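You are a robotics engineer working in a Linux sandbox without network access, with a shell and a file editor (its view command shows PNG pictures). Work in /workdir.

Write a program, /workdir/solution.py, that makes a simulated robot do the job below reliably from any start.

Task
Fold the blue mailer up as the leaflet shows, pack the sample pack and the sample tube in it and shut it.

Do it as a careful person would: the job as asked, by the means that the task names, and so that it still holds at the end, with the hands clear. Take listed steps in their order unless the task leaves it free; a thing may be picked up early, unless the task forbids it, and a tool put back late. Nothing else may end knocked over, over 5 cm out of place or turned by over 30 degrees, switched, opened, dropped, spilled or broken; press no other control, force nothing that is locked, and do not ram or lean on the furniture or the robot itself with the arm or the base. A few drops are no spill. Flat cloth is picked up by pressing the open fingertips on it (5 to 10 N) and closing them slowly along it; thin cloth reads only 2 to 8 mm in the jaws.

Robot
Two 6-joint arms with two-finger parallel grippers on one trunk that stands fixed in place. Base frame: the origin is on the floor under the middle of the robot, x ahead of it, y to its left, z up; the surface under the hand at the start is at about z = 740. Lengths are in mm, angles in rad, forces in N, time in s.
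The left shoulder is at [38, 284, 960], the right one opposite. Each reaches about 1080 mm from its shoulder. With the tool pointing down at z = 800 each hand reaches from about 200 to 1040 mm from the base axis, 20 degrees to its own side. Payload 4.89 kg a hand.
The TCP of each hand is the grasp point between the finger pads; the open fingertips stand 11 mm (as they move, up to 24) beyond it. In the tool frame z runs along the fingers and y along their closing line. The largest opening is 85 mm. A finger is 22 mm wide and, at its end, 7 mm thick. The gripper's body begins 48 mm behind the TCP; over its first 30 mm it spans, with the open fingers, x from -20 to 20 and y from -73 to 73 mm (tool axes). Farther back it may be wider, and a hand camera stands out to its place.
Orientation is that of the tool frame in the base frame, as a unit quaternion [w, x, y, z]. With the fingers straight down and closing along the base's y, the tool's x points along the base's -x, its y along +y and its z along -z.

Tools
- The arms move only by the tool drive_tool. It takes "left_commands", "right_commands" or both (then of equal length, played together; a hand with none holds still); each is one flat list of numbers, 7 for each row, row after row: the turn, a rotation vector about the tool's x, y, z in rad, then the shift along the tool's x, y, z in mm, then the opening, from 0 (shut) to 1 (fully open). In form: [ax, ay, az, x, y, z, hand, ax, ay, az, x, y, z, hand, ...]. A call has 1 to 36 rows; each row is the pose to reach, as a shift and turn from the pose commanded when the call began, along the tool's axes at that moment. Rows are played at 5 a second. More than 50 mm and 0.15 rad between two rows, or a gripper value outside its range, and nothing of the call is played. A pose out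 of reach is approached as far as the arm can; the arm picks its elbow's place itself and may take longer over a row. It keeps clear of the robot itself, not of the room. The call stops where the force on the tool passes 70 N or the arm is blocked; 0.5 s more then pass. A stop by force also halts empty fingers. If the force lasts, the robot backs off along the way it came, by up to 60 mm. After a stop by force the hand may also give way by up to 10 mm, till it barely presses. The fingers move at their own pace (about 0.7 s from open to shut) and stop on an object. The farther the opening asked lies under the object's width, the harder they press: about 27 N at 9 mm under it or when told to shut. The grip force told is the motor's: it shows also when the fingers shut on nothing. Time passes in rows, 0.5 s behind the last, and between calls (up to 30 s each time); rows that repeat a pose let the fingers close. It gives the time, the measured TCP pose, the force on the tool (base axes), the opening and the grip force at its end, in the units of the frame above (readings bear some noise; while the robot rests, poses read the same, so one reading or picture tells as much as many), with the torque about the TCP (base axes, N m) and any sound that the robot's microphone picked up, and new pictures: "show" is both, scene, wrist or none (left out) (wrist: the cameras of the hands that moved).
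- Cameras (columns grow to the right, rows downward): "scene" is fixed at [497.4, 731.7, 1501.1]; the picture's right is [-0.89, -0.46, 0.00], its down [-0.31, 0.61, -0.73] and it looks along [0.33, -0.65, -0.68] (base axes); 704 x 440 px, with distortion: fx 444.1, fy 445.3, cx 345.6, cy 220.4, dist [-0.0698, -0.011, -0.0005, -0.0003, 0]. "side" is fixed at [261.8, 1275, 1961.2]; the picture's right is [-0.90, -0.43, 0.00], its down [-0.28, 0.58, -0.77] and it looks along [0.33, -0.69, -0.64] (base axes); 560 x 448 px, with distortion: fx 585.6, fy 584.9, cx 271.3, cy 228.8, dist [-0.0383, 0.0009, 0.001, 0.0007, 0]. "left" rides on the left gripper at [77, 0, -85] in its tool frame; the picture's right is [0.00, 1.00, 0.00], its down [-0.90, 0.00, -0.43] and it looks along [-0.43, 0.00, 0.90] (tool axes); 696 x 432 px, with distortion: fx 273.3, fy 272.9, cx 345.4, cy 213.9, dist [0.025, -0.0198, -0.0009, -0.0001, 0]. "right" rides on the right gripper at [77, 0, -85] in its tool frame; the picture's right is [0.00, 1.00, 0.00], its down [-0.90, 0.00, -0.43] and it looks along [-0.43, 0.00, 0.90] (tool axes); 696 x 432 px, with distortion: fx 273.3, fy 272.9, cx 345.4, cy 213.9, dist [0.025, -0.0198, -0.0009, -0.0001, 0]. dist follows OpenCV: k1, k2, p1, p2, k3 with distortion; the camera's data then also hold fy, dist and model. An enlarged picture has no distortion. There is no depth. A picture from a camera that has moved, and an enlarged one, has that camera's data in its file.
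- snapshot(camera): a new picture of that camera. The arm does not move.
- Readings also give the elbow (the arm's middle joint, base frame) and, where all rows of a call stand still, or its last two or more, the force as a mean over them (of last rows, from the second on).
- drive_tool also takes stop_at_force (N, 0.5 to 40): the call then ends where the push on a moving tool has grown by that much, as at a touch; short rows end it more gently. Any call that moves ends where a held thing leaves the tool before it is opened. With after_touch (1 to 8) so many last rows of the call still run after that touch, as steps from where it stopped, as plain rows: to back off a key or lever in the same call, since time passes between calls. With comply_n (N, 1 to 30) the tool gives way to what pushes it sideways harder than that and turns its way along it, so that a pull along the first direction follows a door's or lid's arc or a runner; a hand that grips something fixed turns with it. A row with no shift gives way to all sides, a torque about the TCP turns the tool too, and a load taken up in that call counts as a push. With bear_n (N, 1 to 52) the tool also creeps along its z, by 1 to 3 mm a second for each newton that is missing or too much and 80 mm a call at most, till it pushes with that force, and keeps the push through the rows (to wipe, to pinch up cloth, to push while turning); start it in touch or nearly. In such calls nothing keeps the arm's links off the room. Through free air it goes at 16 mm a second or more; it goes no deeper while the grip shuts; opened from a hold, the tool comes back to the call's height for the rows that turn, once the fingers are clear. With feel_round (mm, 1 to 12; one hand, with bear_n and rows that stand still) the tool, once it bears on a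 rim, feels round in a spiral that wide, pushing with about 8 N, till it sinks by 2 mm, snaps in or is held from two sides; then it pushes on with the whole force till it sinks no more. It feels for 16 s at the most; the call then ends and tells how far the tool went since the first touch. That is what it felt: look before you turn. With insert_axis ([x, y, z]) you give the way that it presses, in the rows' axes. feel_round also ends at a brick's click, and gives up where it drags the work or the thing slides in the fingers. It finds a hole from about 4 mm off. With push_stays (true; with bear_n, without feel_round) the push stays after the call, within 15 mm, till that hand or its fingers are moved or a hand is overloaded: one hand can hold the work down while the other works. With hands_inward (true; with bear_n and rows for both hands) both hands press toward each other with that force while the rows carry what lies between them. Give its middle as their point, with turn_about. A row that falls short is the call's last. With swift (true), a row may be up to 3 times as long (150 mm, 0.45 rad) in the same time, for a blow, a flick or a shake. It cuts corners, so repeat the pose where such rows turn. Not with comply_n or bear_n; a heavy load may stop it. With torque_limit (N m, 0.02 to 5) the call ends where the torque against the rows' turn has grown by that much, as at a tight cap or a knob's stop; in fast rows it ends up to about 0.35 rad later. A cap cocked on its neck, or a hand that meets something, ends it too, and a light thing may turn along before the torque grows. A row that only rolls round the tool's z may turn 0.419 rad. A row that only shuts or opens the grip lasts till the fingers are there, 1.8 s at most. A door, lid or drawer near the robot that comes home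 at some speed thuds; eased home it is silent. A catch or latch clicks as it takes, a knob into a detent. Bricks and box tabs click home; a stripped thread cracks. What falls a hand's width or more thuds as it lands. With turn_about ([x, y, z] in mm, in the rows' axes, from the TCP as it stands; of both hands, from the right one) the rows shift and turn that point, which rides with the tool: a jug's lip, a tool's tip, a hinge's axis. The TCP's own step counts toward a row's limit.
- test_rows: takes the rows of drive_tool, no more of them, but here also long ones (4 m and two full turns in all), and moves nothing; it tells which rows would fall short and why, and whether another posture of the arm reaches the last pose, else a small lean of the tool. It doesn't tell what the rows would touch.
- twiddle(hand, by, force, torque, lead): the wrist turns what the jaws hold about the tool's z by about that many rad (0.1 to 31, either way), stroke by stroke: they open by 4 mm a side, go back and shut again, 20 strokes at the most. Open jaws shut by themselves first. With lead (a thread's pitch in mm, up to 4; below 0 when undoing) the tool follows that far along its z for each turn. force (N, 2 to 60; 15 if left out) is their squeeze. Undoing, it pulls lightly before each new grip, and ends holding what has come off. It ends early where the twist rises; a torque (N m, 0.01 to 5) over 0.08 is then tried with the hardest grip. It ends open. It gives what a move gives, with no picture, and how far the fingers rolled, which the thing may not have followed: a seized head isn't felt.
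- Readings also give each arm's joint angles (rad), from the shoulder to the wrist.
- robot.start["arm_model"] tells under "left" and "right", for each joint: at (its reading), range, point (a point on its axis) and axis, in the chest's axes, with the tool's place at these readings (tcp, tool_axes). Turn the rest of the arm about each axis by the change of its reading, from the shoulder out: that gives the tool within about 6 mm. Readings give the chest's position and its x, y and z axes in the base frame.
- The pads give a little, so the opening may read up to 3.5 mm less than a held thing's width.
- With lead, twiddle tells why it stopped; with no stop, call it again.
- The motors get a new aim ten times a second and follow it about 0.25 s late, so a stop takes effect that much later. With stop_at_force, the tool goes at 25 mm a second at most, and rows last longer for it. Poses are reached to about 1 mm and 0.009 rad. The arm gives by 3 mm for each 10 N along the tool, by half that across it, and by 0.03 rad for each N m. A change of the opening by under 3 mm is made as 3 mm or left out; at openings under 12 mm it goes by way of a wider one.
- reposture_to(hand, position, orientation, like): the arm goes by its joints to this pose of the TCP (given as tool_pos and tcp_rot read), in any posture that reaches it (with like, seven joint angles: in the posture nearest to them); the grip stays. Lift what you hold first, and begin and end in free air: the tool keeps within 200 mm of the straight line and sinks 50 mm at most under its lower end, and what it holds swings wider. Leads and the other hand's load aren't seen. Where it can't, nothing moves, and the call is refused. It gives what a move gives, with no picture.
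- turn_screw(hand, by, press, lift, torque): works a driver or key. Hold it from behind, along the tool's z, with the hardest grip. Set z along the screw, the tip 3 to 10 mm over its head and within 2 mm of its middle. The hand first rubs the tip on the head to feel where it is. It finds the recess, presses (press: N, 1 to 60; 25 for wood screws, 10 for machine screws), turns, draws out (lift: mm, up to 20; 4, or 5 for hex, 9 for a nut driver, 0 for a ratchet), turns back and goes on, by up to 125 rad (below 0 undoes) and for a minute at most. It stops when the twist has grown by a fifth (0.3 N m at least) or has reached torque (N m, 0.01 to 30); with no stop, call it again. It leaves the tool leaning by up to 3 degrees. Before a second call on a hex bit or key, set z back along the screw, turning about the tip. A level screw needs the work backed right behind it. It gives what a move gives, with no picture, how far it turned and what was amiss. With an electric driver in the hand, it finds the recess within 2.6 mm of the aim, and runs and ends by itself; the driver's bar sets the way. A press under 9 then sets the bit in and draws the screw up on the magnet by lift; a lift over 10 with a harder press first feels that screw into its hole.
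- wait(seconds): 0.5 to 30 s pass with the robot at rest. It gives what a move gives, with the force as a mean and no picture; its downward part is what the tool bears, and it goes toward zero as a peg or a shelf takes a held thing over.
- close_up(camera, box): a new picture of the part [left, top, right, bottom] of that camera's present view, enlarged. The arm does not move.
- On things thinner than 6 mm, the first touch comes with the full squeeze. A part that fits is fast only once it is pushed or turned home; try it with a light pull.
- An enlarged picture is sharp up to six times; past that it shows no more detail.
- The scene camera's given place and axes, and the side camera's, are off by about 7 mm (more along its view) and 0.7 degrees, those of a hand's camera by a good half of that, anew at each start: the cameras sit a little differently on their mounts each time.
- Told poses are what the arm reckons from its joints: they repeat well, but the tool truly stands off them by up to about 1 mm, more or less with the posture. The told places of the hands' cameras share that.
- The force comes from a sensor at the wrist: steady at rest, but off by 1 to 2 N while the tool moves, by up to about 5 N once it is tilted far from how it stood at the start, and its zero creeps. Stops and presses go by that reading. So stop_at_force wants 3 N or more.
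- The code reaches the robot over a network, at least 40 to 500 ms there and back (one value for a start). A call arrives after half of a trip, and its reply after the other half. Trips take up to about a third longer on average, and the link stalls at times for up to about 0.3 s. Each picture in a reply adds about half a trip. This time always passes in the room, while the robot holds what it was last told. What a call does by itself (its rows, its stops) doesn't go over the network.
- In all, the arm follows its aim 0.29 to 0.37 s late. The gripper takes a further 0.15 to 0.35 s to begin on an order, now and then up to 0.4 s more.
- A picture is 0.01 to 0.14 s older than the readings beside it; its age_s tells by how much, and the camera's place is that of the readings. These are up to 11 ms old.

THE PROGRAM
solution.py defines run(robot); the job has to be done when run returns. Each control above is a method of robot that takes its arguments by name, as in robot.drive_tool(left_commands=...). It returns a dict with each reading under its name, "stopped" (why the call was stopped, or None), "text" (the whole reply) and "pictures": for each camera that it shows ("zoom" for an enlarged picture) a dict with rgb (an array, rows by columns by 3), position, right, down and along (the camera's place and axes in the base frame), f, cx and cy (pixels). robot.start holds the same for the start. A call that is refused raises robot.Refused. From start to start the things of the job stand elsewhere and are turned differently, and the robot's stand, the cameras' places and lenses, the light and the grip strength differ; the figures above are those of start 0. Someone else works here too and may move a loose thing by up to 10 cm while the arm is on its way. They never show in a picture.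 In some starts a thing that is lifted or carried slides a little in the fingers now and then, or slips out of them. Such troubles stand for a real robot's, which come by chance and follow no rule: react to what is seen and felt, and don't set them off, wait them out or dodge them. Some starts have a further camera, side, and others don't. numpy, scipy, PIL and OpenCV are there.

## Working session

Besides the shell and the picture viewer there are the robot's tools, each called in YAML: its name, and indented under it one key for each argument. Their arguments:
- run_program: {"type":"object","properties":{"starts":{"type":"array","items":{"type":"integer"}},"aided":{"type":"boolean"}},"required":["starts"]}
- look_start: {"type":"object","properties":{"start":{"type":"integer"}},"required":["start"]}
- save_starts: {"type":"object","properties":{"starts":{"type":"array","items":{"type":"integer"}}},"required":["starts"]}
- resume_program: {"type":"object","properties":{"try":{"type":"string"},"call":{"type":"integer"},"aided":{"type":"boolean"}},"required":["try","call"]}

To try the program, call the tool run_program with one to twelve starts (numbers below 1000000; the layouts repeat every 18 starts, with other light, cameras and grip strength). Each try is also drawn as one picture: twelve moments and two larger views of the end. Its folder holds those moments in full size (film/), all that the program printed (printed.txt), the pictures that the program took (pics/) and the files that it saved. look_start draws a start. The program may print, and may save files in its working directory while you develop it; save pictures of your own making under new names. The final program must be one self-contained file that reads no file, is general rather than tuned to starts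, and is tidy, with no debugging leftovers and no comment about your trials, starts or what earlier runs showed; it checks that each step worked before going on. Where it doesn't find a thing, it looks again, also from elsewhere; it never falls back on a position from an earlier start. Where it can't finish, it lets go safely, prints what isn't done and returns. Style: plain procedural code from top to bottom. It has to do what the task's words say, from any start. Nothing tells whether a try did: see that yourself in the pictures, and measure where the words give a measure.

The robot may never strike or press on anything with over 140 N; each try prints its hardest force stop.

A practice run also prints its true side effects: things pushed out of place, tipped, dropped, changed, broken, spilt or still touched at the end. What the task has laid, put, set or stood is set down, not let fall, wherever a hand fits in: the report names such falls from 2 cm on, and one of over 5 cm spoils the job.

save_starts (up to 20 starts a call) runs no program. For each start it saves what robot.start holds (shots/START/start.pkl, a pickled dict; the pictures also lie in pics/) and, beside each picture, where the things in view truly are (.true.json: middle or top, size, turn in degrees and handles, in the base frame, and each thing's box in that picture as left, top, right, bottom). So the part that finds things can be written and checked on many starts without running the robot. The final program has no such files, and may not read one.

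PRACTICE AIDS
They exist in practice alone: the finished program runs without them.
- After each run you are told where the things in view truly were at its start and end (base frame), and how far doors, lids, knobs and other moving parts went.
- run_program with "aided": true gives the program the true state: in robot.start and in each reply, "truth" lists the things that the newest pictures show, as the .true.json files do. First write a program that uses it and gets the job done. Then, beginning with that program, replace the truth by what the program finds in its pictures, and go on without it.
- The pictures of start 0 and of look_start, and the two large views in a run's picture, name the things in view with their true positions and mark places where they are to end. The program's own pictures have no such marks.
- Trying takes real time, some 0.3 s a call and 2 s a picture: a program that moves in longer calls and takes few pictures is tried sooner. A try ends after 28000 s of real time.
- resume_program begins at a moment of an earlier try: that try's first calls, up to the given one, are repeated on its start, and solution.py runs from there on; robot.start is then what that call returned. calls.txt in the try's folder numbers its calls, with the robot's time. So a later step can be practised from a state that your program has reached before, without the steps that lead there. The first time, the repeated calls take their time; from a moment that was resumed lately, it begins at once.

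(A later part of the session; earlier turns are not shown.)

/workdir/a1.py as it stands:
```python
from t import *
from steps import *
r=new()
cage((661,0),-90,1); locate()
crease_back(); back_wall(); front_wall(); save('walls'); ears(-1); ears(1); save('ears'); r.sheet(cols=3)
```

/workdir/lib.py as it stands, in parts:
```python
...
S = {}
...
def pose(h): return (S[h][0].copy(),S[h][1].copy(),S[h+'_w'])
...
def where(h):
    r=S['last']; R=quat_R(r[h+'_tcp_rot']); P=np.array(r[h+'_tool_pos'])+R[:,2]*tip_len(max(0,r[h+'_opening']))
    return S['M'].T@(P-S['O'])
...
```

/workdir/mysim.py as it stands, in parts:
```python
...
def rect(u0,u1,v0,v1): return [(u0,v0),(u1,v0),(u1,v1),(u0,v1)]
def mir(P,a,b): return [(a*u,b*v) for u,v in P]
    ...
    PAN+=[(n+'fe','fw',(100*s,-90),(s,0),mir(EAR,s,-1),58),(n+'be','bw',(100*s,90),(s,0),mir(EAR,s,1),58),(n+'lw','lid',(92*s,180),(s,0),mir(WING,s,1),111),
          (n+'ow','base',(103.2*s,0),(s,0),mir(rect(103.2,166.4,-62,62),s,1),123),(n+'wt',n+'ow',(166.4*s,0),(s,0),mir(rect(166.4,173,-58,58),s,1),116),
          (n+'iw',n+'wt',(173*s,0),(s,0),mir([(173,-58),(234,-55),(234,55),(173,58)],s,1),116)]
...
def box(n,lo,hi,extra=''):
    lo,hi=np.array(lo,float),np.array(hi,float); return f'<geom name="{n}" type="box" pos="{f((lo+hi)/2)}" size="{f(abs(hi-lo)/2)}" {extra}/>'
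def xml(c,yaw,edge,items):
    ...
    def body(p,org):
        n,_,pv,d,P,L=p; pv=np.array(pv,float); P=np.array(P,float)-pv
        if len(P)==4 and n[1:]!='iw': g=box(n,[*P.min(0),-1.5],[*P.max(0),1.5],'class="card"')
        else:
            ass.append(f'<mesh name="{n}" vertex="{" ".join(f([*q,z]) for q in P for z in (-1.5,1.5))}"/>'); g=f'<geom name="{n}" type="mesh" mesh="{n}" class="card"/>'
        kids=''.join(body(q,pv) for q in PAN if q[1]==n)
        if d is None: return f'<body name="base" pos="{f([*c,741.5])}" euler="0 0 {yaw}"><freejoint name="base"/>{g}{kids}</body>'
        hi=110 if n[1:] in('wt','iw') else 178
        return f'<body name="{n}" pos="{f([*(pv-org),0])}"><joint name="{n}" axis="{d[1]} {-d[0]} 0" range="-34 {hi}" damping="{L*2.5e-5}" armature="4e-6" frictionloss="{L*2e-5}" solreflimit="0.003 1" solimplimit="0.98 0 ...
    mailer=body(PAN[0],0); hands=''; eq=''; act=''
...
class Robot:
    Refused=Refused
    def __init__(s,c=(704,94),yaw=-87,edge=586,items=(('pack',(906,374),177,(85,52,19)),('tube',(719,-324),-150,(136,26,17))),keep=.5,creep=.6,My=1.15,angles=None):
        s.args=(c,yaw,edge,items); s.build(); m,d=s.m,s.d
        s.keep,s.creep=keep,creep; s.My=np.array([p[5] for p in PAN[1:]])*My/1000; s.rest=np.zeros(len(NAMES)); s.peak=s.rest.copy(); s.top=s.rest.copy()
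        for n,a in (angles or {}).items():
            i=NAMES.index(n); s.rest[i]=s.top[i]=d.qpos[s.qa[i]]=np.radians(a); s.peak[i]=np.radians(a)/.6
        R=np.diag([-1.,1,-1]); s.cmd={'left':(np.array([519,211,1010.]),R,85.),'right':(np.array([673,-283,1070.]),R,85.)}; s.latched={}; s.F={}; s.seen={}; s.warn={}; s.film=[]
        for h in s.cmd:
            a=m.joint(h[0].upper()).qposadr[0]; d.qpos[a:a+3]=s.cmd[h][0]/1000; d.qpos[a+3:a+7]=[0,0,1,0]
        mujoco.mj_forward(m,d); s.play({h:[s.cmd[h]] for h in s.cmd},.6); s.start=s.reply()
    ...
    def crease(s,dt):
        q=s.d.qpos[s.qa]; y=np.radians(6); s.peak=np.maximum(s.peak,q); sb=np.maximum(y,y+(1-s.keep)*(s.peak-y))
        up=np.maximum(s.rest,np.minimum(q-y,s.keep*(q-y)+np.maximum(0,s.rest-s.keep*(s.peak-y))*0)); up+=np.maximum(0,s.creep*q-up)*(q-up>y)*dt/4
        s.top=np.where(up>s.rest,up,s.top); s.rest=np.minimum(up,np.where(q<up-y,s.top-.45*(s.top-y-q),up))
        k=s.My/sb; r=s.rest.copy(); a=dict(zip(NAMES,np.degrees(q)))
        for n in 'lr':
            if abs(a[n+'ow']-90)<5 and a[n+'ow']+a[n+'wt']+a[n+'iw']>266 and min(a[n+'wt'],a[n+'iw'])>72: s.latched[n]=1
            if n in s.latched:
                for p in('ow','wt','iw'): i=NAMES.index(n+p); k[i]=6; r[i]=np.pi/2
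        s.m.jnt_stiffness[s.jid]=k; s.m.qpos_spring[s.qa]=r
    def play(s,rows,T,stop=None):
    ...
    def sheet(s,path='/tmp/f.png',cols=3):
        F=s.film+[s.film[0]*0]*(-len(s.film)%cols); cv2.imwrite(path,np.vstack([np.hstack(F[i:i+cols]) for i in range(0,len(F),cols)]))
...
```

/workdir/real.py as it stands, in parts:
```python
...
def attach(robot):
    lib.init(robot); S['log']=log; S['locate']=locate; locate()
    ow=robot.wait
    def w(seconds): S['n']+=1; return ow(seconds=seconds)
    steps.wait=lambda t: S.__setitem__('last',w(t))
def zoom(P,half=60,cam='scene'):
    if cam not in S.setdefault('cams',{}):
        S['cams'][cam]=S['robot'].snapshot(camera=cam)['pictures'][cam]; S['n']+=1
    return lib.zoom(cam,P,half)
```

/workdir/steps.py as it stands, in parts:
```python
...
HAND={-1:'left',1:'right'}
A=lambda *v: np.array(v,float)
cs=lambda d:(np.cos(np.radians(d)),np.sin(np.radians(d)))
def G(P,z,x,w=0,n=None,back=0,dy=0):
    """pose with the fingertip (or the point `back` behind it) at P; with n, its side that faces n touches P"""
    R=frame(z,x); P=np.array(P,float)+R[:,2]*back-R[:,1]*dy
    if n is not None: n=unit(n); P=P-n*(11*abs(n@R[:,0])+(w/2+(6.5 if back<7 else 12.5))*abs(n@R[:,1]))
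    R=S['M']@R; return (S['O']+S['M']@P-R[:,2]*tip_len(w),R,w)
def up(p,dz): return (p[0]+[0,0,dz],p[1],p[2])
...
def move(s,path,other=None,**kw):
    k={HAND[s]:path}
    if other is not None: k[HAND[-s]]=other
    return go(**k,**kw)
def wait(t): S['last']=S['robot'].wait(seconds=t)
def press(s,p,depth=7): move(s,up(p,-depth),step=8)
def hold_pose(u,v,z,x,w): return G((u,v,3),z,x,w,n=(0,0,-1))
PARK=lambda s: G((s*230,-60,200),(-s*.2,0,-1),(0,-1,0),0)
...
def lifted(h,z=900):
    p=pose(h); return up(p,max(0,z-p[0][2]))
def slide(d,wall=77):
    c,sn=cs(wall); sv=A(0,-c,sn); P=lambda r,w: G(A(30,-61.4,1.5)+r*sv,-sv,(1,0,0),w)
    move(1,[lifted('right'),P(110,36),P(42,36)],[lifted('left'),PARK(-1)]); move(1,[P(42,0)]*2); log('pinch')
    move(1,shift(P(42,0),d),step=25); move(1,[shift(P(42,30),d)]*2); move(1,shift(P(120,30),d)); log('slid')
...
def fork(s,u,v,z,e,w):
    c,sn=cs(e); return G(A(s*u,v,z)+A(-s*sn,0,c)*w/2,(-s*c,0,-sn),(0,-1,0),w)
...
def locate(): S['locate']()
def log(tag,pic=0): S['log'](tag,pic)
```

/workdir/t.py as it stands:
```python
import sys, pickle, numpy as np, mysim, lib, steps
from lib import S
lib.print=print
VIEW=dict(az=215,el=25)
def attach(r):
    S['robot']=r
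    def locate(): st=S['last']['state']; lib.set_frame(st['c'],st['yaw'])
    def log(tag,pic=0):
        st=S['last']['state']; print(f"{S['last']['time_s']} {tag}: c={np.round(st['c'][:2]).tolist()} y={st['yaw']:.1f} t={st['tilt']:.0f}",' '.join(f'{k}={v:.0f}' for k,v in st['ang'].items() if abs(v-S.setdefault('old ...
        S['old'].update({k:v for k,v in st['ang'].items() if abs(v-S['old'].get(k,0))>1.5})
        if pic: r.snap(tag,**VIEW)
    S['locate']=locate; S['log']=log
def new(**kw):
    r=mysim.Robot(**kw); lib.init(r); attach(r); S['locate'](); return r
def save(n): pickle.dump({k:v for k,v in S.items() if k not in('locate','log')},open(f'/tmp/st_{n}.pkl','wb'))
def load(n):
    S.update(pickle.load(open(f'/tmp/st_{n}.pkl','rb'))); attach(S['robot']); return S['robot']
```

```bash
cd /workdir
python - <<'E'
s=open('mysim.py').read()
s=s.replace("""        kids=''.join""","""        if n=='base':
            g=box(n,[-93.7,-60.4,-1.5],[93.7,60.4,1.5],'class="card"')
            for k in (-1,1):
                g+=box(f'base{k}o',[98.3*k,-60.4,-1.5],[102*k,60.4,1.5],'class="card"')+''.join(box(f'base{k}{i}',[93.7*k,a,-1.5],[98.3*k,b,1.5],'class="card"') for i,(a,b) in enumerate(((-60.4,-45),(-19,19),(45,60.4))))
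        if n[1:]=='iw':
            k=np.sign(pv[0]); g+=''.join(box(f'{n[0]}tab{i}',[58*k,a,-1.5],[64.7*k,a+22,1.5],'class="card"') for i,a in enumerate((-43,21)))
        kids=''.join""")
s=s.replace('frictionloss="{L*2e-5}"','frictionloss="0.0105" solimpfriction="0.999 0.9999 0.001"')
s=s.replace("mir(rect(166.4,173,-58,58),s,1),116)","mir(rect(166.4,173,-58,58),s,1),128)")
s=s.replace("hi=110 if n[1:] in('wt','iw') else 178","hi=150 if n[1:] in('wt','iw') else 178")
s=s.replace("keep=.5,creep=.6,My=1.15","keep=.47,creep=.58,My=1.1")
s=s.replace("s.rest=np.minimum(up,np.where(q<up-y,s.top-.45*(s.top-y-q),up))","s.rest=up")
a=s.index("        for n in 'lr':\n            if abs"); b=s.index("        s.m.jnt_stiffness")
s=s[:a]+s[b:]
open('mysim.py','w').write(s)
E
time python a1.py 2>&1 | cut -c1-230
```

```text
6.0 caged: c=[704.0, 94.0] y=-87.0 t=0  | 
9.4 moved: c=[666.0, 0.0] y=-88.7 t=0  | Lapad-lbe:3 Lbpad-low:4 Rapad-rfe:1.3
14.0 T1 hold: c=[666.0, 0.0] y=-88.7 t=0  | Rapad-bw:11 Rbpad-bw:6 Rbpad-lid:6
17.7 T1 up: c=[706.0, 1.0] y=-88.7 t=69 fw=2 bw=69 | Laback-fw:2 Lapad-fw:2 Rapad-bw:11 Rbpad-bw:5 Rbpad-lid:6
20.6 T1 down: c=[673.0, 0.0] y=-88.7 t=28 fw=-0 bw=28 | Lapad-fw:1.2 Rapad-bw:10 Rbpad-bw:5 Rbpad-lid:5
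28.4 back hold: c=[665.0, 0.0] y=-88.8 t=0  | Rapad-base:12 Rbpad-base:12
33.7 back over: c=[666.0, 0.0] y=-88.9 t=0 bw=132 lid=4 | Lbback-tf:17 Lbfoll-tf:1.4 Rapad-base:20 Rbpad-base:10
44.2 back free: c=[665.0, 0.0] y=-88.9 t=0 bw=74 lid=-0 | Lbback-tf:1.2 Rapad-base:10 Rbpad-base:10
49.6 front hold: c=[665.0, 0.0] y=-88.9 t=0  | Rapad-base:12 Rbpad-base:12
52.7 front over: c=[668.0, 0.0] y=-89.4 t=0 fw=133 bw=70 | Laback-fw:6 Lafoll-fw:8 Lapad-fw:6 Rapad-base:18 Rbpad-base:20 rfe-row:2 WARN{'arm-arm76': 3.07}
61.2 front free: c=[668.0, 0.0] y=-89.4 t=0 fw=77 | Lapad-fw:5 Rapad-base:28 Rbpad-base:17 WARN{'arm-arm76': 3.07}
70.3 ear -1 -1: c=[668.0, 0.0] y=-89.4 t=0 fw=72 lfe=158 | Laback-lfe:2 Lapad-lfe:2 Lbpad-lfe:2 Rapad-base:12 Rbpad-base:12
76.8 free: c=[668.0, 0.0] y=-89.4 t=0 lfe=98 | Lapad-lfe:0.5 Lbpad-lfe:2 Rapad-base:10 Rbpad-base:10
81.7 ear -1 1: c=[668.0, 0.0] y=-89.4 t=0 fw=74 lbe=157 | Lapad-lbe:3 Lbback-lbe:2 Lbfoll-lfe:0.3 Lbpad-lbe:2 Rapad-base:10 Rbpad-base:10
88.2 free: c=[668.0, 0.0] y=-89.4 t=0 lfe=73 lbe=98 | Lapad-lbe:2 Lbfoll-lfe:2 Lbpad-lbe:0.5 Rapad-base:10 Rbpad-base:10
96.1 ear 1 -1: c=[668.0, 0.0] y=-89.4 t=0 fw=72 lfe=79 lbe=92 rfe=158 | Lapad-base:12 Lbpad-base:12 Rapad-rfe:2 Rbback-rfe:2 Rbpad-rfe:2
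102.6 free: c=[668.0, 0.0] y=-89.4 t=0 lfe=81 lbe=89 rfe=98 | Lapad-base:10 Lbpad-base:10 Rapad-rfe:2 Rbpad-rfe:0.5
107.5 ear 1 1: c=[668.0, 0.0] y=-89.4 t=0 fw=74 rbe=157 | Lapad-base:10 Lbpad-base:10 Raback-rbe:2 Rafoll-rfe:0.4 Rapad-rbe:2 Rbpad-rbe:3
114.0 free: c=[668.0, 0.0] y=-89.4 t=0 lfe=84 lbe=86 rfe=73 rbe=98 | Lapad-base:10 Lbpad-base:10 Rafoll-rfe:2 Rapad-rbe:0.5 Rbpad-rbe:2
real	0m36.716s
user	0m36.579s
sys	0m0.139s
```

```bash
cd /workdir; cat >> steps.py <<'E'
def deep(s,th,t1,w,g=3.3,v=0):
    P=A(103.2,1.5)+63.2*A(*cs(th))+g*A(*cs(th+t1)); c,sn=cs(th+t1)
    return G((s*P[0],v,P[1]),(-s*c,0,-sn),(0,-1,0),w)
def side_crease(s,v0=-45):
    F=lambda *a: fork(s,*a); P=lambda *a: deep(s,*a)
    def arc(th,v,r=112): c,sn=cs(th); return F(103.2+r*c+3*sn,v,1.5+r*sn-3*c,36,36)
    H=hold_pose(-s*25,12,(s*.25,0,-1),(-s,0,0),24)
    move(-s,[lifted(HAND[-s]),up(H,110),up(H,12)],[lifted(HAND[s]),F(260,v0,70,45,36),F(260,v0,-2,36,36)]); press(-s,H); locate()
    move(s,[F(245,v0,-12,36,36),F(220,v0,-12,36,36),arc(5,v0),arc(15,-35),arc(25,-10),arc(36,0),arc(36,0,67)],step=15); log('chain up',1)
    move(s,[P(36,0,16),P(36,0,0),P(36,0,0),P(36,0,0)]); log('gripped',1)
    move(s,[P(t,0,0) for t in (50,65,78,89)]); log('wall up',1)
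    q=pose(HAND[-s]); move(-s,[(q[0]+[0,0,20],q[1],34),up(q,100),G((-s*300,-40,190),(s*.3,0,-1),(-s,0,0),85)])
    move(s,[P(t,a,0) for t,a in ((75,25),(62,50),(52,75),(42,98))]); log('bent',1); wait(5)
    move(s,[P(t,a,0) for t,a in ((44,75),(46,58))]); log('eased'); move(s,[P(46,58,30)]*2); move(s,P(46,58,30,100)); log('creased',1)
def ear_pull(s):
    H=lambda v,z,w: G((s*98,v,z),(0,0,-1),(s,0,0),w)
    move(s,[lifted(HAND[s]),H(-4,130,85),H(-4,76,85)])
    move(s,H(-4,64,85),step=5); log('touch')
    for v,z,w in ((-7,61,74),(-9,58,66),(-10,55.5,60)): move(s,H(v,z,w))
    log('pulled',1)
def side_close(s):
    F=lambda *a: fork(s,*a); v=-6
    def arc(th): c,sn=cs(th); return F(103.2+50*c+1.5*sn,v,1.5+50*sn-1.5*c,np.interp(th,(20,90),(34,42)),85)
    move(s,[lifted(HAND[s]),F(215,v,110,60,85),F(215,v,40,34,85),F(165,v,18,34,85)]); locate()
    move(s,[arc(t) for t in (35,45,55,70,82,90)],step=12); log('outer up',1)
    for z,e,w in ((50,46,62),(50,54,46),(49,66,36)): move(s,[F(104.7,v,z,e,w)]*2); log('over')
    move(s,[F(104.7,v,44,78,32),F(104.7,v,36,90,28)],step=8); log('inner down',1)
    for z,w in ((30,22),(24,16),(22,10.3)): move(s,[F(104.7,v,z,90,w)]*2); log('close')
    wait(1); log('pinched',1)
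    move(s,[G((s*99.7,v,22),(0,0,-1),(0,-1,0),30)]*2); log('open'); move(s,G((s*99.7,v,130),(0,0,-1),(0,-1,0),30)); log('side free',1)
E
cat > a2.py <<'E'
from t import *
from steps import *
r=load('ears'); VIEW.update(az=180,el=10,half=200,at=np.array([0,60,70]))
try:
    locate(); slide((0,611-S['O'][0],0)); locate(); side_crease(-1); locate(); side_crease(1); locate(); slide((0,660-S['O'][0],0)); save('creased')
finally: r.sheet(cols=4)
E
time python a2.py 2>&1 | cut -c1-250
```

```text
119.0 pinch: c=[668.0, 0.0] y=-89.4 t=0 fw=77 rfe=77 rbe=93 | Rapad-fw:9 Rbpad-fw:9
121.9 slid: c=[611.0, -1.0] y=-89.4 t=0 rfe=79 rbe=92 | Rapad-fw:9 Rbpad-fw:10
129.0 chain up: c=[611.0, -3.0] y=-89.3 t=0 fw=75 low=32 lwt=2 liw=2 rfe=82 rbe=89 | Lalink-liw:32 Lapad-liw:5 Lapad-ltab0:3 Rapad-base:17 Rbpad-base:18
130.3 gripped: c=[611.0, -3.0] y=-89.3 t=0 low=34 lwt=1 | Lalink-liw:16 Lapad-liw:10 Lbpad-liw:8 Rapad-base:13 Rbpad-base:13
132.4 wall up: c=[611.0, -3.0] y=-89.3 t=0 lfe=89 lbe=88 low=86 | Lapad-liw:16 Lapad-lwt:10 Lbpad-liw:11 Lbpad-lwt:7 Rapad-base:10 Rbpad-base:10 lbe-low:0.3 lfe-low:0.2
137.2 bent: c=[611.0, -3.0] y=-89.4 t=0 low=38 lwt=74 liw=27 rfe=83 rbe=87 | Lapad-liw:36 Lapad-lwt:10 Lbpad-liw:8 Lbpad-lwt:16
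143.7 eased: c=[611.0, -4.0] y=-89.3 t=0 lfe=87 lbe=87 low=42 lwt=46 liw=16 | Lapad-liw:23 Lbpad-liw:11 Lbpad-lwt:6
145.7 creased: c=[611.0, -4.0] y=-89.3 t=0 lwt=42 | Lapad-liw:0.7
154.2 chain up: c=[611.0, -2.0] y=-89.5 t=0 low=17 lwt=68 liw=28 row=32 rwt=2 riw=2 | Lapad-base:26 Lbpad-base:25 Lcam-ltab1:3 Rblink-riw:28 Rbpad-riw:3 Rbpad-rtab0:3
155.5 gripped: c=[611.0, -2.0] y=-89.5 t=0 rfe=85 rbe=85 row=34 | Lapad-base:10 Lbpad-base:12 Lcam-ltab1:3 Rapad-riw:10 Rblink-riw:16 Rbpad-riw:11
157.6 wall up: c=[611.0, -2.0] y=-89.5 t=0 rfe=89 rbe=88 row=86 | Lapad-base:8 Lbpad-base:10 Lcam-ltab1:3 Rapad-riw:8 Rapad-rwt:4 Rbpad-riw:12 Rbpad-rwt:10 rbe-row:0.2 rfe-row:0.2
162.4 bent: c=[611.0, -3.0] y=-89.3 t=0 low=42 lwt=41 liw=16 row=39 rwt=77 riw=24 | Lcam-ltab1:2 Rapad-riw:8 Rapad-rwt:23 Rbpad-riw:37 Rbpad-rwt:10
168.9 eased: c=[611.0, -1.0] y=-89.4 t=0 lbe=85 rfe=87 rbe=87 row=42 rwt=48 riw=14 | Rapad-riw:8 Rapad-rwt:15 Rbpad-riw:29
170.9 creased: c=[611.0, -1.0] y=-89.4 t=0 rwt=44 | 
175.3 pinch: c=[611.0, -1.0] y=-89.4 t=0 fw=77 | Rapad-fw:9 Rbpad-fw:9
178.0 slid: c=[660.0, -0.0] y=-89.4 t=0 rwt=42 | Rapad-fw:10 Rbpad-fw:9
real	0m23.475s
user	0m23.588s
sys	0m0.064s
```

View /tmp/f.png

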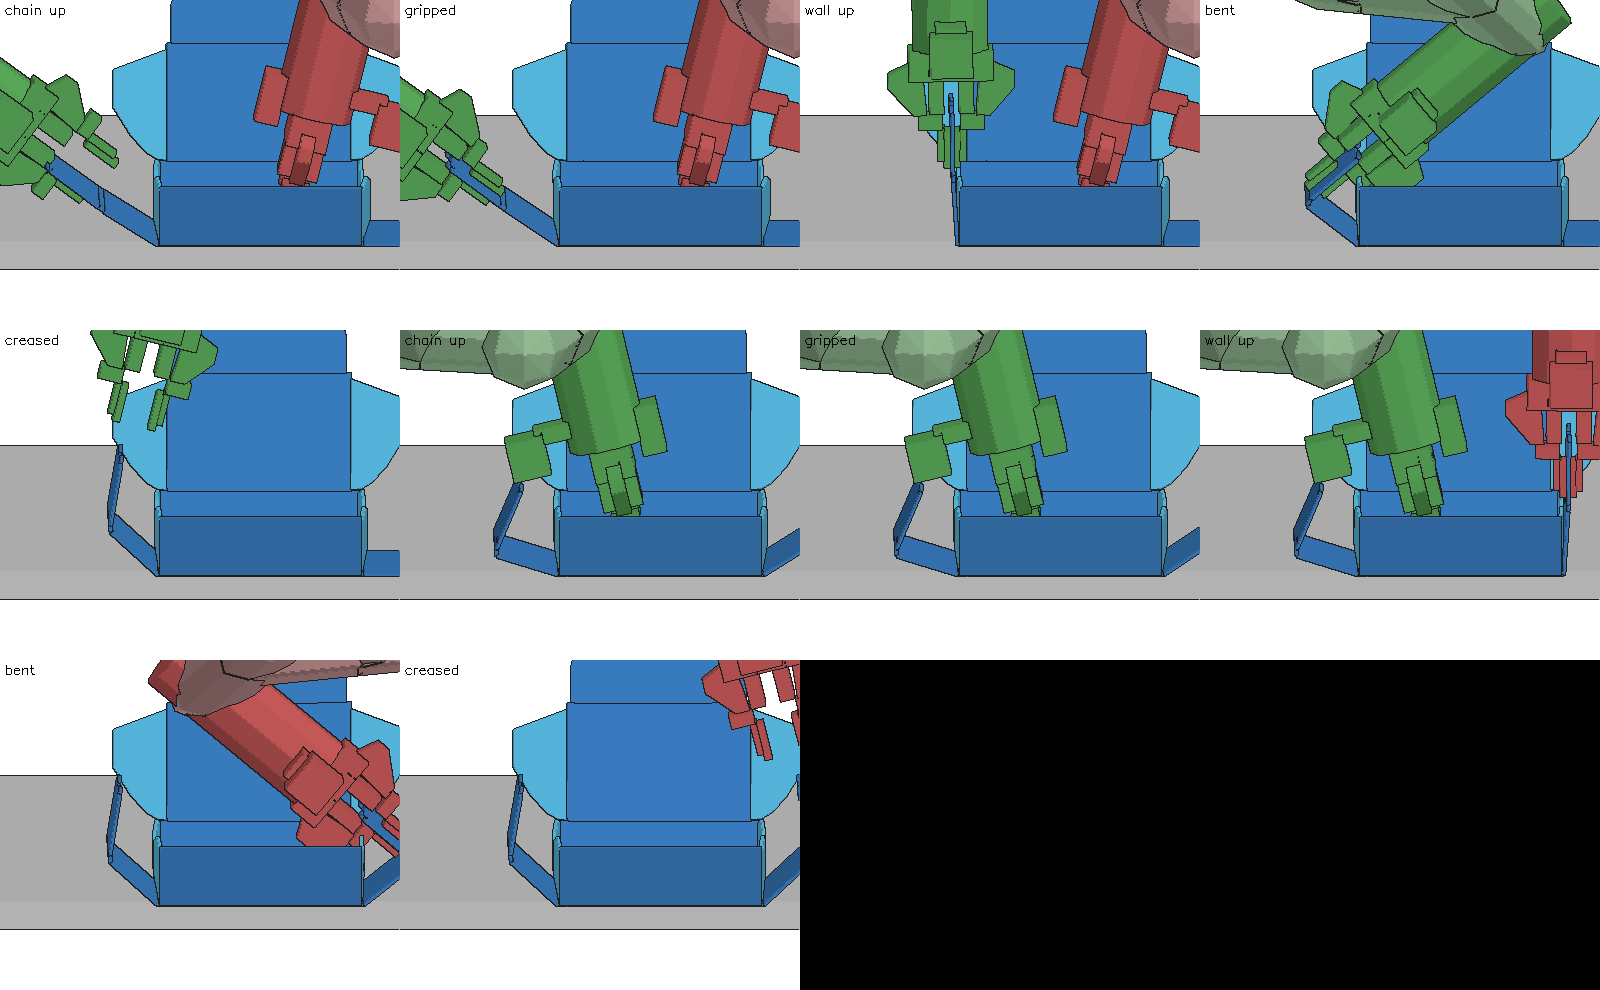

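```bash
cd /workdir; python - <<'E'
s=open('steps.py').read()
i=s.rindex("def deep(")
a,b=s[:i],s[i:]
b=b.replace("g=3.3","g=1.8")
b=b.replace("H=hold_pose(-s*25,12,(s*.25,0,-1),(-s,0,0),24)","H=hold_pose(-s*40,5,(0,0,-1),(0,-1,0),24)")
b=b.replace("arc(36,0),arc(36,0,67)],step=15); log('chain up',1)","arc(36,0)],step=15); log('chain up')\n    move(s,[P(36,0,13,45)]*2); move(s,P(36,0,13),step=15); log('deep',1)")
b=b.replace("[P(36,0,16),P(36,0,0),P(36,0,0),P(36,0,0)]); log('gripped',1)","[P(36,0,0)]*2); log('gripped')")
b=b.replace("G((-s*300,-40,190),(s*.3,0,-1),(-s,0,0),85)","G((-s*300,-40,190),(s*.3,0,-1),(0,-1,0),85)")
open('steps.py','w').write(a+b)
E
python a2.py 2>&1 | cut -c1-250
cat > a3.py <<'E'
from t import *
from steps import *
r=load('creased'); VIEW.update(az=180,el=10,half=200,at=np.array([0,0,70]))
try:
    locate(); move(-1,[lifted('left'),PARK(-1)]); ear_pull(1); side_close(-1); save('one')
finally: r.sheet(cols=3)
E
python a3.py 2>&1 | cut -c1-250
```

```text
119.0 pinch: c=[668.0, 0.0] y=-89.4 t=0 fw=77 rfe=77 rbe=93 | Rapad-fw:9 Rbpad-fw:9
121.9 slid: c=[611.0, -1.0] y=-89.4 t=0 rfe=79 rbe=92 | Rapad-fw:9 Rbpad-fw:10
129.8 chain up: c=[611.0, -1.0] y=-89.4 t=0 fw=75 low=33 lwt=2 liw=2 rfe=82 rbe=88 | Lapad-liw:2 Lapad-ltab0:3 Rapad-base:12 Rbpad-base:12
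131.8 deep: c=[611.0, -1.0] y=-89.4 t=0  | Lapad-liw:2 Rapad-base:10 Rbpad-base:10
132.7 gripped: c=[611.0, -1.0] y=-89.4 t=0 low=35 lwt=1 liw=0 | Lapad-liw:5 Lapad-lwt:5 Lbpad-liw:5 Lbpad-lwt:4 Rapad-base:10 Rbpad-base:10
134.8 wall up: c=[611.0, -1.0] y=-89.4 t=0 lfe=89 lbe=89 low=88 | Lapad-liw:5 Lapad-lwt:5 Lbpad-liw:5 Lbpad-lwt:3 Rapad-base:10 Rbpad-base:10 lbe-low:0.3 lfe-low:0.3
139.4 bent: c=[611.0, -0.0] y=-89.4 t=0 low=42 lwt=93 liw=5 rfe=84 rbe=87 | Lapad-liw:11 Lapad-lwt:7 Lbpad-liw:2 Lbpad-low:31 Lbpad-lwt:18 WARN{'arm-arm77': 17.2}
145.9 eased: c=[611.0, -1.0] y=-89.3 t=0 lfe=87 lbe=87 low=45 lwt=58 liw=0 | Lapad-liw:12 Lapad-lwt:10 Lbpad-liw:7 Lbpad-low:4 Lbpad-lwt:11
147.9 creased: c=[611.0, -1.0] y=-89.3 t=0 lwt=53 | Lapad-liw:0.7
154.2 chain up: c=[611.0, -1.0] y=-89.4 t=0 lwt=51 row=33 rwt=3 riw=2 | Lapad-base:12 Lbpad-base:12 Rbpad-riw:1.5 Rbpad-rtab0:3
156.2 deep: c=[611.0, -1.0] y=-89.4 t=0 low=44 | Lapad-base:10 Lbpad-base:10 Rbpad-riw:1.5
157.1 gripped: c=[611.0, -1.0] y=-89.4 t=0 row=35 rwt=1 riw=0 | Lapad-base:10 Lbpad-base:10 Rapad-riw:5 Rapad-rwt:4 Rbpad-riw:6 Rbpad-rwt:5
159.2 wall up: c=[611.0, -1.0] y=-89.4 t=0 rfe=89 rbe=89 row=88 | Lapad-base:10 Lbpad-base:10 Rapad-riw:6 Rapad-rwt:3 Rbpad-riw:6 Rbpad-rwt:5 rbe-row:0.3 rfe-row:0.3
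163.8 bent: c=[610.0, -1.0] y=-89.3 t=0 low=42 row=42 rwt=93 riw=5 | Rapad-riw:2 Rapad-row:30 Rapad-rwt:18 Rbpad-riw:11 Rbpad-rwt:7 WARN{'arm-arm77': 17.2}
170.3 eased: c=[611.0, -1.0] y=-89.4 t=0 lbe=85 rfe=87 rbe=87 row=45 rwt=58 riw=0 | Rapad-riw:7 Rapad-row:4 Rapad-rwt:10 Rbpad-riw:12 Rbpad-rwt:10
172.3 creased: c=[611.0, -1.0] y=-89.4 t=0 rwt=53 | Rbpad-riw:0.7
176.7 pinch: c=[611.0, -1.0] y=-89.4 t=0 fw=77 rwt=52 | Rapad-fw:9 Rbpad-fw:9
179.4 slid: c=[660.0, 0.0] y=-89.4 t=0 row=43 | Rapad-fw:11 Rbpad-fw:9
183.3 touch: c=[660.0, 0.0] y=-89.4 t=0 fw=75 lfe=85 | Rbpad-rbe:11
185.4 pulled: c=[660.0, -0.0] y=-89.4 t=0 fw=85 bw=81 | Rapad-rfe:18 Rbpad-rbe:10
190.0 outer up: c=[660.0, -0.0] y=-89.5 t=0 fw=87 lfe=90 lbe=89 low=88 lwt=50 | Lapad-low:3 Lbpad-liw:2 Rapad-rfe:17 Rbpad-rbe:4 lbe-low:0.3 lfe-low:0.3
190.9 over: c=[660.0, -0.0] y=-89.5 t=0 low=77 lwt=64 | Lapad-low:28 Lbpad-liw:23 Rapad-rfe:12 Rbpad-rbe:4
191.8 over: c=[660.0, -0.0] y=-89.5 t=0 low=70 lwt=79 liw=3 | Lapad-low:29 Lbpad-liw:23 Rapad-rfe:12 Rbpad-rbe:4
192.9 over: c=[660.0, -0.0] y=-89.5 t=1 low=66 lwt=93 liw=5 | Lapad-low:29 Lbpad-liw:26 Rapad-rfe:11 Rbpad-rbe:4
194.2 inner down: c=[660.0, -0.0] y=-89.5 t=0 bw=86 lbe=88 low=74 lwt=34 liw=86 | Lapad-low:27 Lapad-lwt:10 Lbpad-liw:29 Rapad-rfe:13 Rbpad-rbe:4 lbe-liw:66 lbe-low:5 lfe-liw:3
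195.1 close: c=[660.0, 0.0] y=-89.5 t=0 fw=89 low=76 lwt=25 liw=97 rfe=85 rbe=85 | Lapad-low:16 Lapad-lwt:7 Lbpad-liw:28 Rapad-rfe:15 Rbpad-rbe:4 lbe-liw:66 lbe-low:3 lfe-liw:12 lfe-low:0.3 rfe-row:1.3
196.0 close: c=[660.0, 2.0] y=-89.4 t=0 low=78 lwt=21 liw=103 rbe=83 row=41 | Lapad-low:15 Lapad-lwt:11 Lbpad-liw:33 Rapad-rfe:13 Rbpad-rbe:3 lbe-liw:81 lbe-low:2 lfe-liw:20 lfe-low:1.0 rfe-row:3
196.9 close: c=[660.0, 5.0] y=-89.3 t=0 rbe=81 row=38 | Lapad-low:9 Lapad-lwt:5 Lbpad-liw:35 Rapad-rfe:15 Rbpad-rbe:2 lbe-liw:68 lbe-low:2 lfe-liw:24 lfe-low:0.4 rbe-row:1.4 rfe-row:2
197.9 pinched: c=[660.0, 6.0] y=-89.2 t=0 lwt=23 | Lapad-low:11 Lapad-lwt:5 Lbpad-liw:34 Rapad-rfe:20 Rbpad-rbe:0.8 lbe-liw:43 lbe-low:2 lfe-liw:17 lfe-low:0.5 rbe-row:0.9 rfe-row:2
198.8 open: c=[660.0, 8.0] y=-89.2 t=0 low=80 | Lapad-low:15 Lapad-lwt:6 Lbpad-liw:42 Rapad-rfe:15 Rbpad-rbe:0.4 lbe-liw:36 lbe-low:2 lfe-liw:16 lfe-low:0.5 rbe-row:0.5 rfe-row:3
199.9 side free: c=[660.0, 38.0] y=-89.4 t=30 fw=85 lfe=86 lbe=86 low=60 lwt=20 liw=98 rfe=82 row=40 | Lapad-low:27 Lapad-lwt:7 Lbpad-liw:34 Rapad-rfe:16 lbe-liw:13 lbe-low:3 lfe-liw:6 lfe-low:1.4 rbe-row:0.3 rfe-row:2
```

View /tmp/f.png

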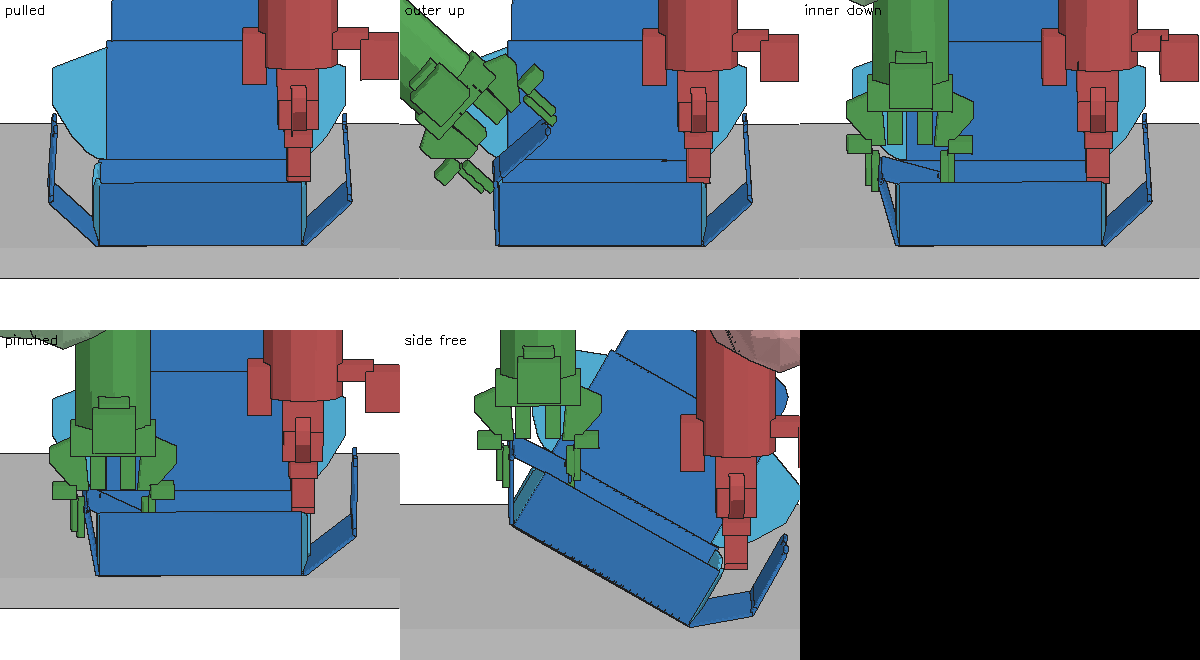

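```bash
cd /workdir; cat >> steps.py <<'E'
def side_close(s,hold=1):
    F=lambda *a: fork(s,*a); v=-4
    def arc(th): c,sn=cs(th); return F(103.2+54*c+1.5*sn,v,1.5+54*sn-1.5*c,34,85)
    start=[lifted(HAND[s]),F(225,v,110,60,85),F(225,v,40,34,85),F(170,v,22,34,85)]
    if hold:
        H=hold_pose(-s*45,0,(0,0,-1),(0,-1,0),24); move(-s,[lifted(HAND[-s]),up(H,130),up(H,12)],start); press(-s,H)
    else: move(s,start)
    locate()
    move(s,[arc(t) for t in (35,45,55,70,82,90)],step=12); log('outer up')
    for z,e,w in ((54,34,52),(53,50,43),(52,66,37)): move(s,[F(104.7,v,z,e,w)]*2); log('over',1)
    move(s,[F(104.7,v,46,80,32),F(104.7,v,36,90,28)],step=8); log('inner down',1)
    for z,w in ((30,22),(24,16),(22,10.3)): move(s,[F(104.7,v,z,90,w)]*2); log('close')
    wait(1); log('pinched',1)
    move(s,[G((s*99.7,v,22),(0,0,-1),(0,-1,0),30)]*2); log('open'); move(s,G((s*99.7,v,130),(0,0,-1),(0,-1,0),30)); log('side free',1)
E
cat > a3.py <<'E'
from t import *
from steps import *
import sys
r=load('creased'); VIEW.update(az=180,el=10,half=200,at=np.array([0,0,70]))
mu=float(sys.argv[1]); wall=float(sys.argv[2])
for g in range(r.m.ngeom):
    if abs(r.m.geom_friction[g,0]-.45)<1e-6: r.m.geom_friction[g,0]=mu
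if wall:
    for n in ('fw','bw'): i=mysim.NAMES.index(n); r.rest[i]=np.radians(wall); r.peak[i]=r.rest[i]/.57
try:
    locate(); side_close(-1); save('one')
finally: r.sheet(cols=3)
E
python a3.py .45 0 2>&1 | cut -c1-250;  python a3.py .45 81 2>&1 | cut -c1-250; python a3.py .45 88 2>&1 | cut -c1-250
```

```text
186.9 outer up: c=[660.0, -0.0] y=-89.4 t=0 fw=75 lfe=93 lbe=95 low=89 lwt=49 | Lapad-low:4 Lbpad-liw:1.1 Rapad-base:12 Rbpad-base:12 lbe-liw:1.2 lbe-low:0.2 lfe-low:0.2 lfe-lwt:1.3
187.8 over: c=[660.0, -0.0] y=-89.4 t=0 lwt=52 | Lapad-low:3 Rapad-base:10 Rbpad-base:10
188.9 over: c=[660.0, -0.0] y=-89.4 t=0 lfe=99 lbe=102 lwt=63 liw=2 | Lapad-low:3 Lbpad-liw:3 Rapad-base:10 Rbpad-base:10 lbe-liw:4 lfe-liw:3
190.0 over: c=[660.0, -0.0] y=-89.4 t=0 fw=77 bw=75 lfe=107 lbe=113 low=93 liw=16 | Lapad-low:4 Lbpad-liw:14 Rapad-base:10 Rbpad-base:10 lbe-liw:32 lfe-liw:12
  STOP force left
Traceback (most recent call last):
  File "/workdir/a3.py", line 11, in <module>
    locate(); side_close(-1); save('one')
              ~~~~~~~~~~^^^^
  File "/workdir/steps.py", line 160, in side_close
    move(s,[F(104.7,v,46,80,32),F(104.7,v,36,90,28)],step=8); log('inner down',1)
    ~~~~^^^^^^^^^^^^^^^^^^^^^^^^^^^^^^^^^^^^^^^^^^^^^^^^^^^^
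  File "/workdir/steps.py", line 17, in move
    return go(**k,**kw)
  File "/workdir/lib.py", line 51, in go
    if 'stop_at_force' not in kw: raise RuntimeError(r['stopped'])
                                  ^^^^^^^^^^^^^^^^^^^^^^^^^^^^^^^^
RuntimeError: force left
186.9 outer up: c=[660.0, -0.0] y=-89.4 t=0 fw=80 bw=78 lfe=90 lbe=92 low=89 | Lapad-low:4 Lbpad-liw:1.1 Rapad-base:12 Rbpad-base:12 lbe-low:0.3 lbe-lwt:1.3 lfe-low:0.3 lfe-lwt:1.2
187.8 over: c=[660.0, -0.0] y=-89.4 t=0  | Lapad-low:3 Rapad-base:10 Rbpad-base:10
188.9 over: c=[660.0, -0.0] y=-89.4 t=0 lfe=97 lbe=96 lwt=64 | Lapad-low:4 Lbpad-liw:1.3 Rapad-base:13 Rbpad-base:13 lbe-lwt:2 lfe-lwt:1.2
190.0 over: c=[660.0, -0.0] y=-89.4 t=0 bw=80 lfe=99 lbe=102 low=91 lwt=73 liw=13 | Lapad-low:3 Lbpad-liw:7 Rapad-base:10 Rbpad-base:10 lbe-liw:20 lbe-lwt:4 lfe-low:1.3 lfe-lwt:5
191.3 inner down: c=[660.0, -0.0] y=-89.4 t=0 fw=84 bw=83 lfe=90 lbe=91 low=89 lwt=82 liw=64 | Lapad-low:9 Lbpad-liw:11 Rapad-base:14 Rbpad-base:12 lbe-liw:33 lbe-low:4 lbe-lwt:19 lfe-liw:13 lfe-low:4 lfe-lwt:1.3 WARN{'arm-arm77': 20.55}
192.2 close: c=[660.0, -0.0] y=-89.4 t=0 lwt=91 liw=67 | Lapad-low:7 Lbpad-liw:5 Rapad-base:10 Rbpad-base:10 lbe-liw:4 lbe-lwt:9 lfe-low:0.2 lfe-lwt:2 WARN{'arm-arm77': 19.43}
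193.1 close: c=[660.0, -0.0] y=-89.4 t=0 liw=72 rbe=85 | Lapad-low:17 Lbpad-liw:32 Rapad-base:10 Rbpad-base:10 base-ltab0:11 base-ltab1:11 lbe-liw:0.6 lbe-low:0.5 lbe-lwt:0.4 lfe-liw:0.3 lfe-low:0.3 WARN{'arm-arm77': 18.9}
194.0 close: c=[660.0, -0.0] y=-89.4 t=0 lwt=80 liw=87 | Lapad-low:22 Lbpad-liw:34 Rapad-base:10 Rbpad-base:10 base-ltab0:13 base-ltab1:13 lbe-liw:3 lbe-low:2 lfe-liw:3 lfe-low:2 WARN{'arm-arm77': 20.53}
195.0 pinched: c=[660.0, -0.0] y=-89.4 t=0 lwt=77 liw=91 | Lapad-low:17 Lbpad-liw:28 Rapad-base:10 Rbpad-base:10 base-ltab0:11 base-ltab1:11 lbe-liw:2 lbe-low:1.2 lfe-liw:1.3 lfe-low:1.0 WARN{'arm-arm77': 20.53}
195.9 open: c=[660.0, -0.0] y=-89.4 t=0 lwt=81 liw=84 | Lapad-low:5 Lbpad-liw:14 Rapad-base:10 Rbpad-base:10 base-ltab0:10 base-ltab1:10 lbe-liw:3 lbe-low:2 lfe-liw:4 lfe-low:2 WARN{'arm-arm77': 20.34}
197.0 side free: c=[660.0, -0.0] y=-89.4 t=0 lfe=88 lbe=88 low=54 lwt=55 liw=47 | Lbpad-liw:5 Rapad-base:10 Rbpad-base:10 lbe-liw:7 lbe-low:4 lfe-liw:0.6 lfe-low:0.4
186.9 outer up: c=[660.0, -0.0] y=-89.4 t=0 fw=87 bw=87 lfe=90 lbe=90 low=89 | Lapad-low:3 Lbpad-liw:1.1 Rapad-base:12 Rbpad-base:12 lbe-low:0.4 lfe-low:0.3
187.8 over: c=[660.0, -0.0] y=-89.4 t=0  | Lapad-low:3 Rapad-base:10 Rbpad-base:10
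188.9 over: c=[660.0, -0.0] y=-89.4 t=0 lwt=65 | Lapad-low:6 Lbpad-liw:1.3 Rapad-base:10 Rbpad-base:10 lbe-low:1.4 lfe-low:2
190.0 over: c=[660.0, -0.0] y=-89.4 t=0 lwt=84 liw=3 | Lapad-low:4 Lbpad-liw:3 Rapad-base:11 Rbpad-base:10 lbe-low:1.0 lfe-low:1.3
191.3 inner down: c=[660.0, -0.0] y=-89.4 t=0 lwt=105 liw=39 | Lapad-low:10 Lbpad-liw:7 Rapad-base:14 Rbpad-base:12 lbe-low:3 lbe-lwt:7 lfe-low:3 lfe-lwt:6 WARN{'arm-arm77': 20.55}
192.2 close: c=[660.0, -0.0] y=-89.4 t=0 liw=52 | Lapad-low:8 Lbpad-liw:5 Rapad-base:11 Rbpad-base:10 base-ltab0:0.3 base-ltab1:0.3 lbe-low:0.7 lbe-lwt:5 lfe-low:0.6 lfe-lwt:4 WARN{'arm-arm77': 19.43}
193.1 close: c=[660.0, -0.0] y=-89.4 t=0 lwt=102 liw=56 rbe=85 | Lapad-low:16 Lbpad-liw:26 Rapad-base:10 Rbpad-base:10 base-ltab0:9 base-ltab1:9 lbe-liw:3 lbe-low:0.5 lbe-lwt:2 lfe-liw:3 lfe-low:0.4 lfe-lwt:2 WARN{'arm-arm77': 18.9}
194.0 close: c=[660.0, -0.0] y=-89.4 t=0 lwt=99 liw=60 | Lapad-low:20 Lbpad-liw:38 Rapad-base:10 Rbpad-base:10 base-ltab0:12 base-ltab1:12 lbe-liw:7 lbe-low:0.9 lfe-liw:6 lfe-low:0.8 WARN{'arm-arm77': 20.53}
195.0 pinched: c=[660.0, -0.0] y=-89.4 t=0 lwt=97 liw=64 | Lapad-low:19 Lbpad-liw:37 Rapad-base:10 Rbpad-base:10 base-ltab0:12 base-ltab1:12 lbe-liw:6 lbe-low:0.7 lfe-liw:5 lfe-low:0.7 WARN{'arm-arm77': 20.53}
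195.9 open: c=[660.0, -0.0] y=-89.4 t=0 lwt=99 liw=60 | Lapad-low:10 Lbpad-liw:28 Rapad-base:10 Rbpad-base:10 base-ltab0:11 base-ltab1:11 lbe-liw:6 lbe-low:0.8 lfe-liw:6 lfe-low:0.7 WARN{'arm-arm77': 20.35}
197.0 side free: c=[660.0, -0.0] y=-89.4 t=0 low=54 lwt=61 liw=33 | Lapad-low:7 Lbpad-liw:5 Rapad-base:12 Rbpad-base:19 lbe-liw:3 lbe-low:0.3 lfe-liw:3 lfe-low:0.2
```

View /tmp/f.png

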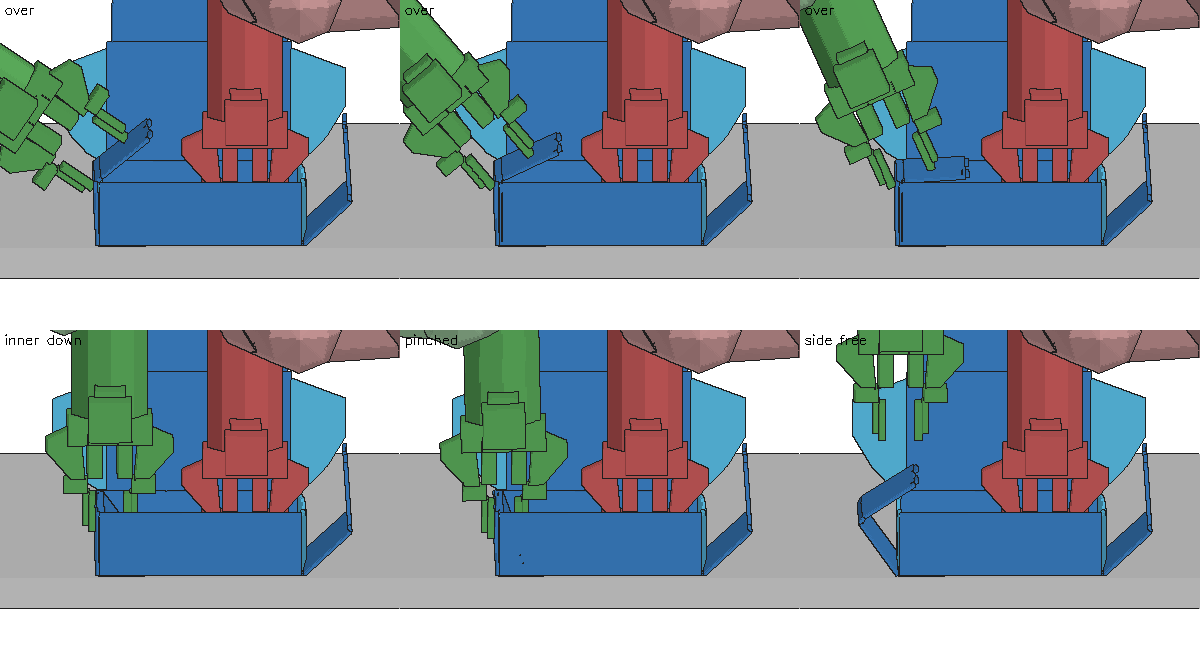

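```bash
cd /workdir; cat > solution.py <<'E'
import sys
sys.path.insert(0,'/workdir')
import real
from steps import *
def run(robot):
    real.attach(robot); S['left_w']=0.
    log('start',1); locate()
    q=pose('right'); T=lambda u,z: G((u,-44,z),(-.6,0,-.8),(0,-1,0),0,n=(0,0,-1))
    move(1,[up(q,10),up(q,90),T(0,140),T(-99,95),T(-99,72)]); log('above',1)
    move(1,T(-99,61),step=3); log('press')
    l=pose('left')
    for w in (12.5,15.5):
        move(-1,[(l[0]+S['M']@A((w-9.2)/2,0,0),l[1],w)]*3); log(f'w {w}')
    move(-1,[(l[0]+S['M']@A(.8,0,0),l[1],10.8)]*3); log('w 10.8'); wait(2); log('waited')
    move(1,T(-99,57),step=3); log('press more')
    real.zoom((-100,0,40),70)
    move(1,up(pose('right'),40)); log('off')
    move(-1,[(l[0],l[1],30)]*2); log('open',1)
E
```

```text
(no output)
```

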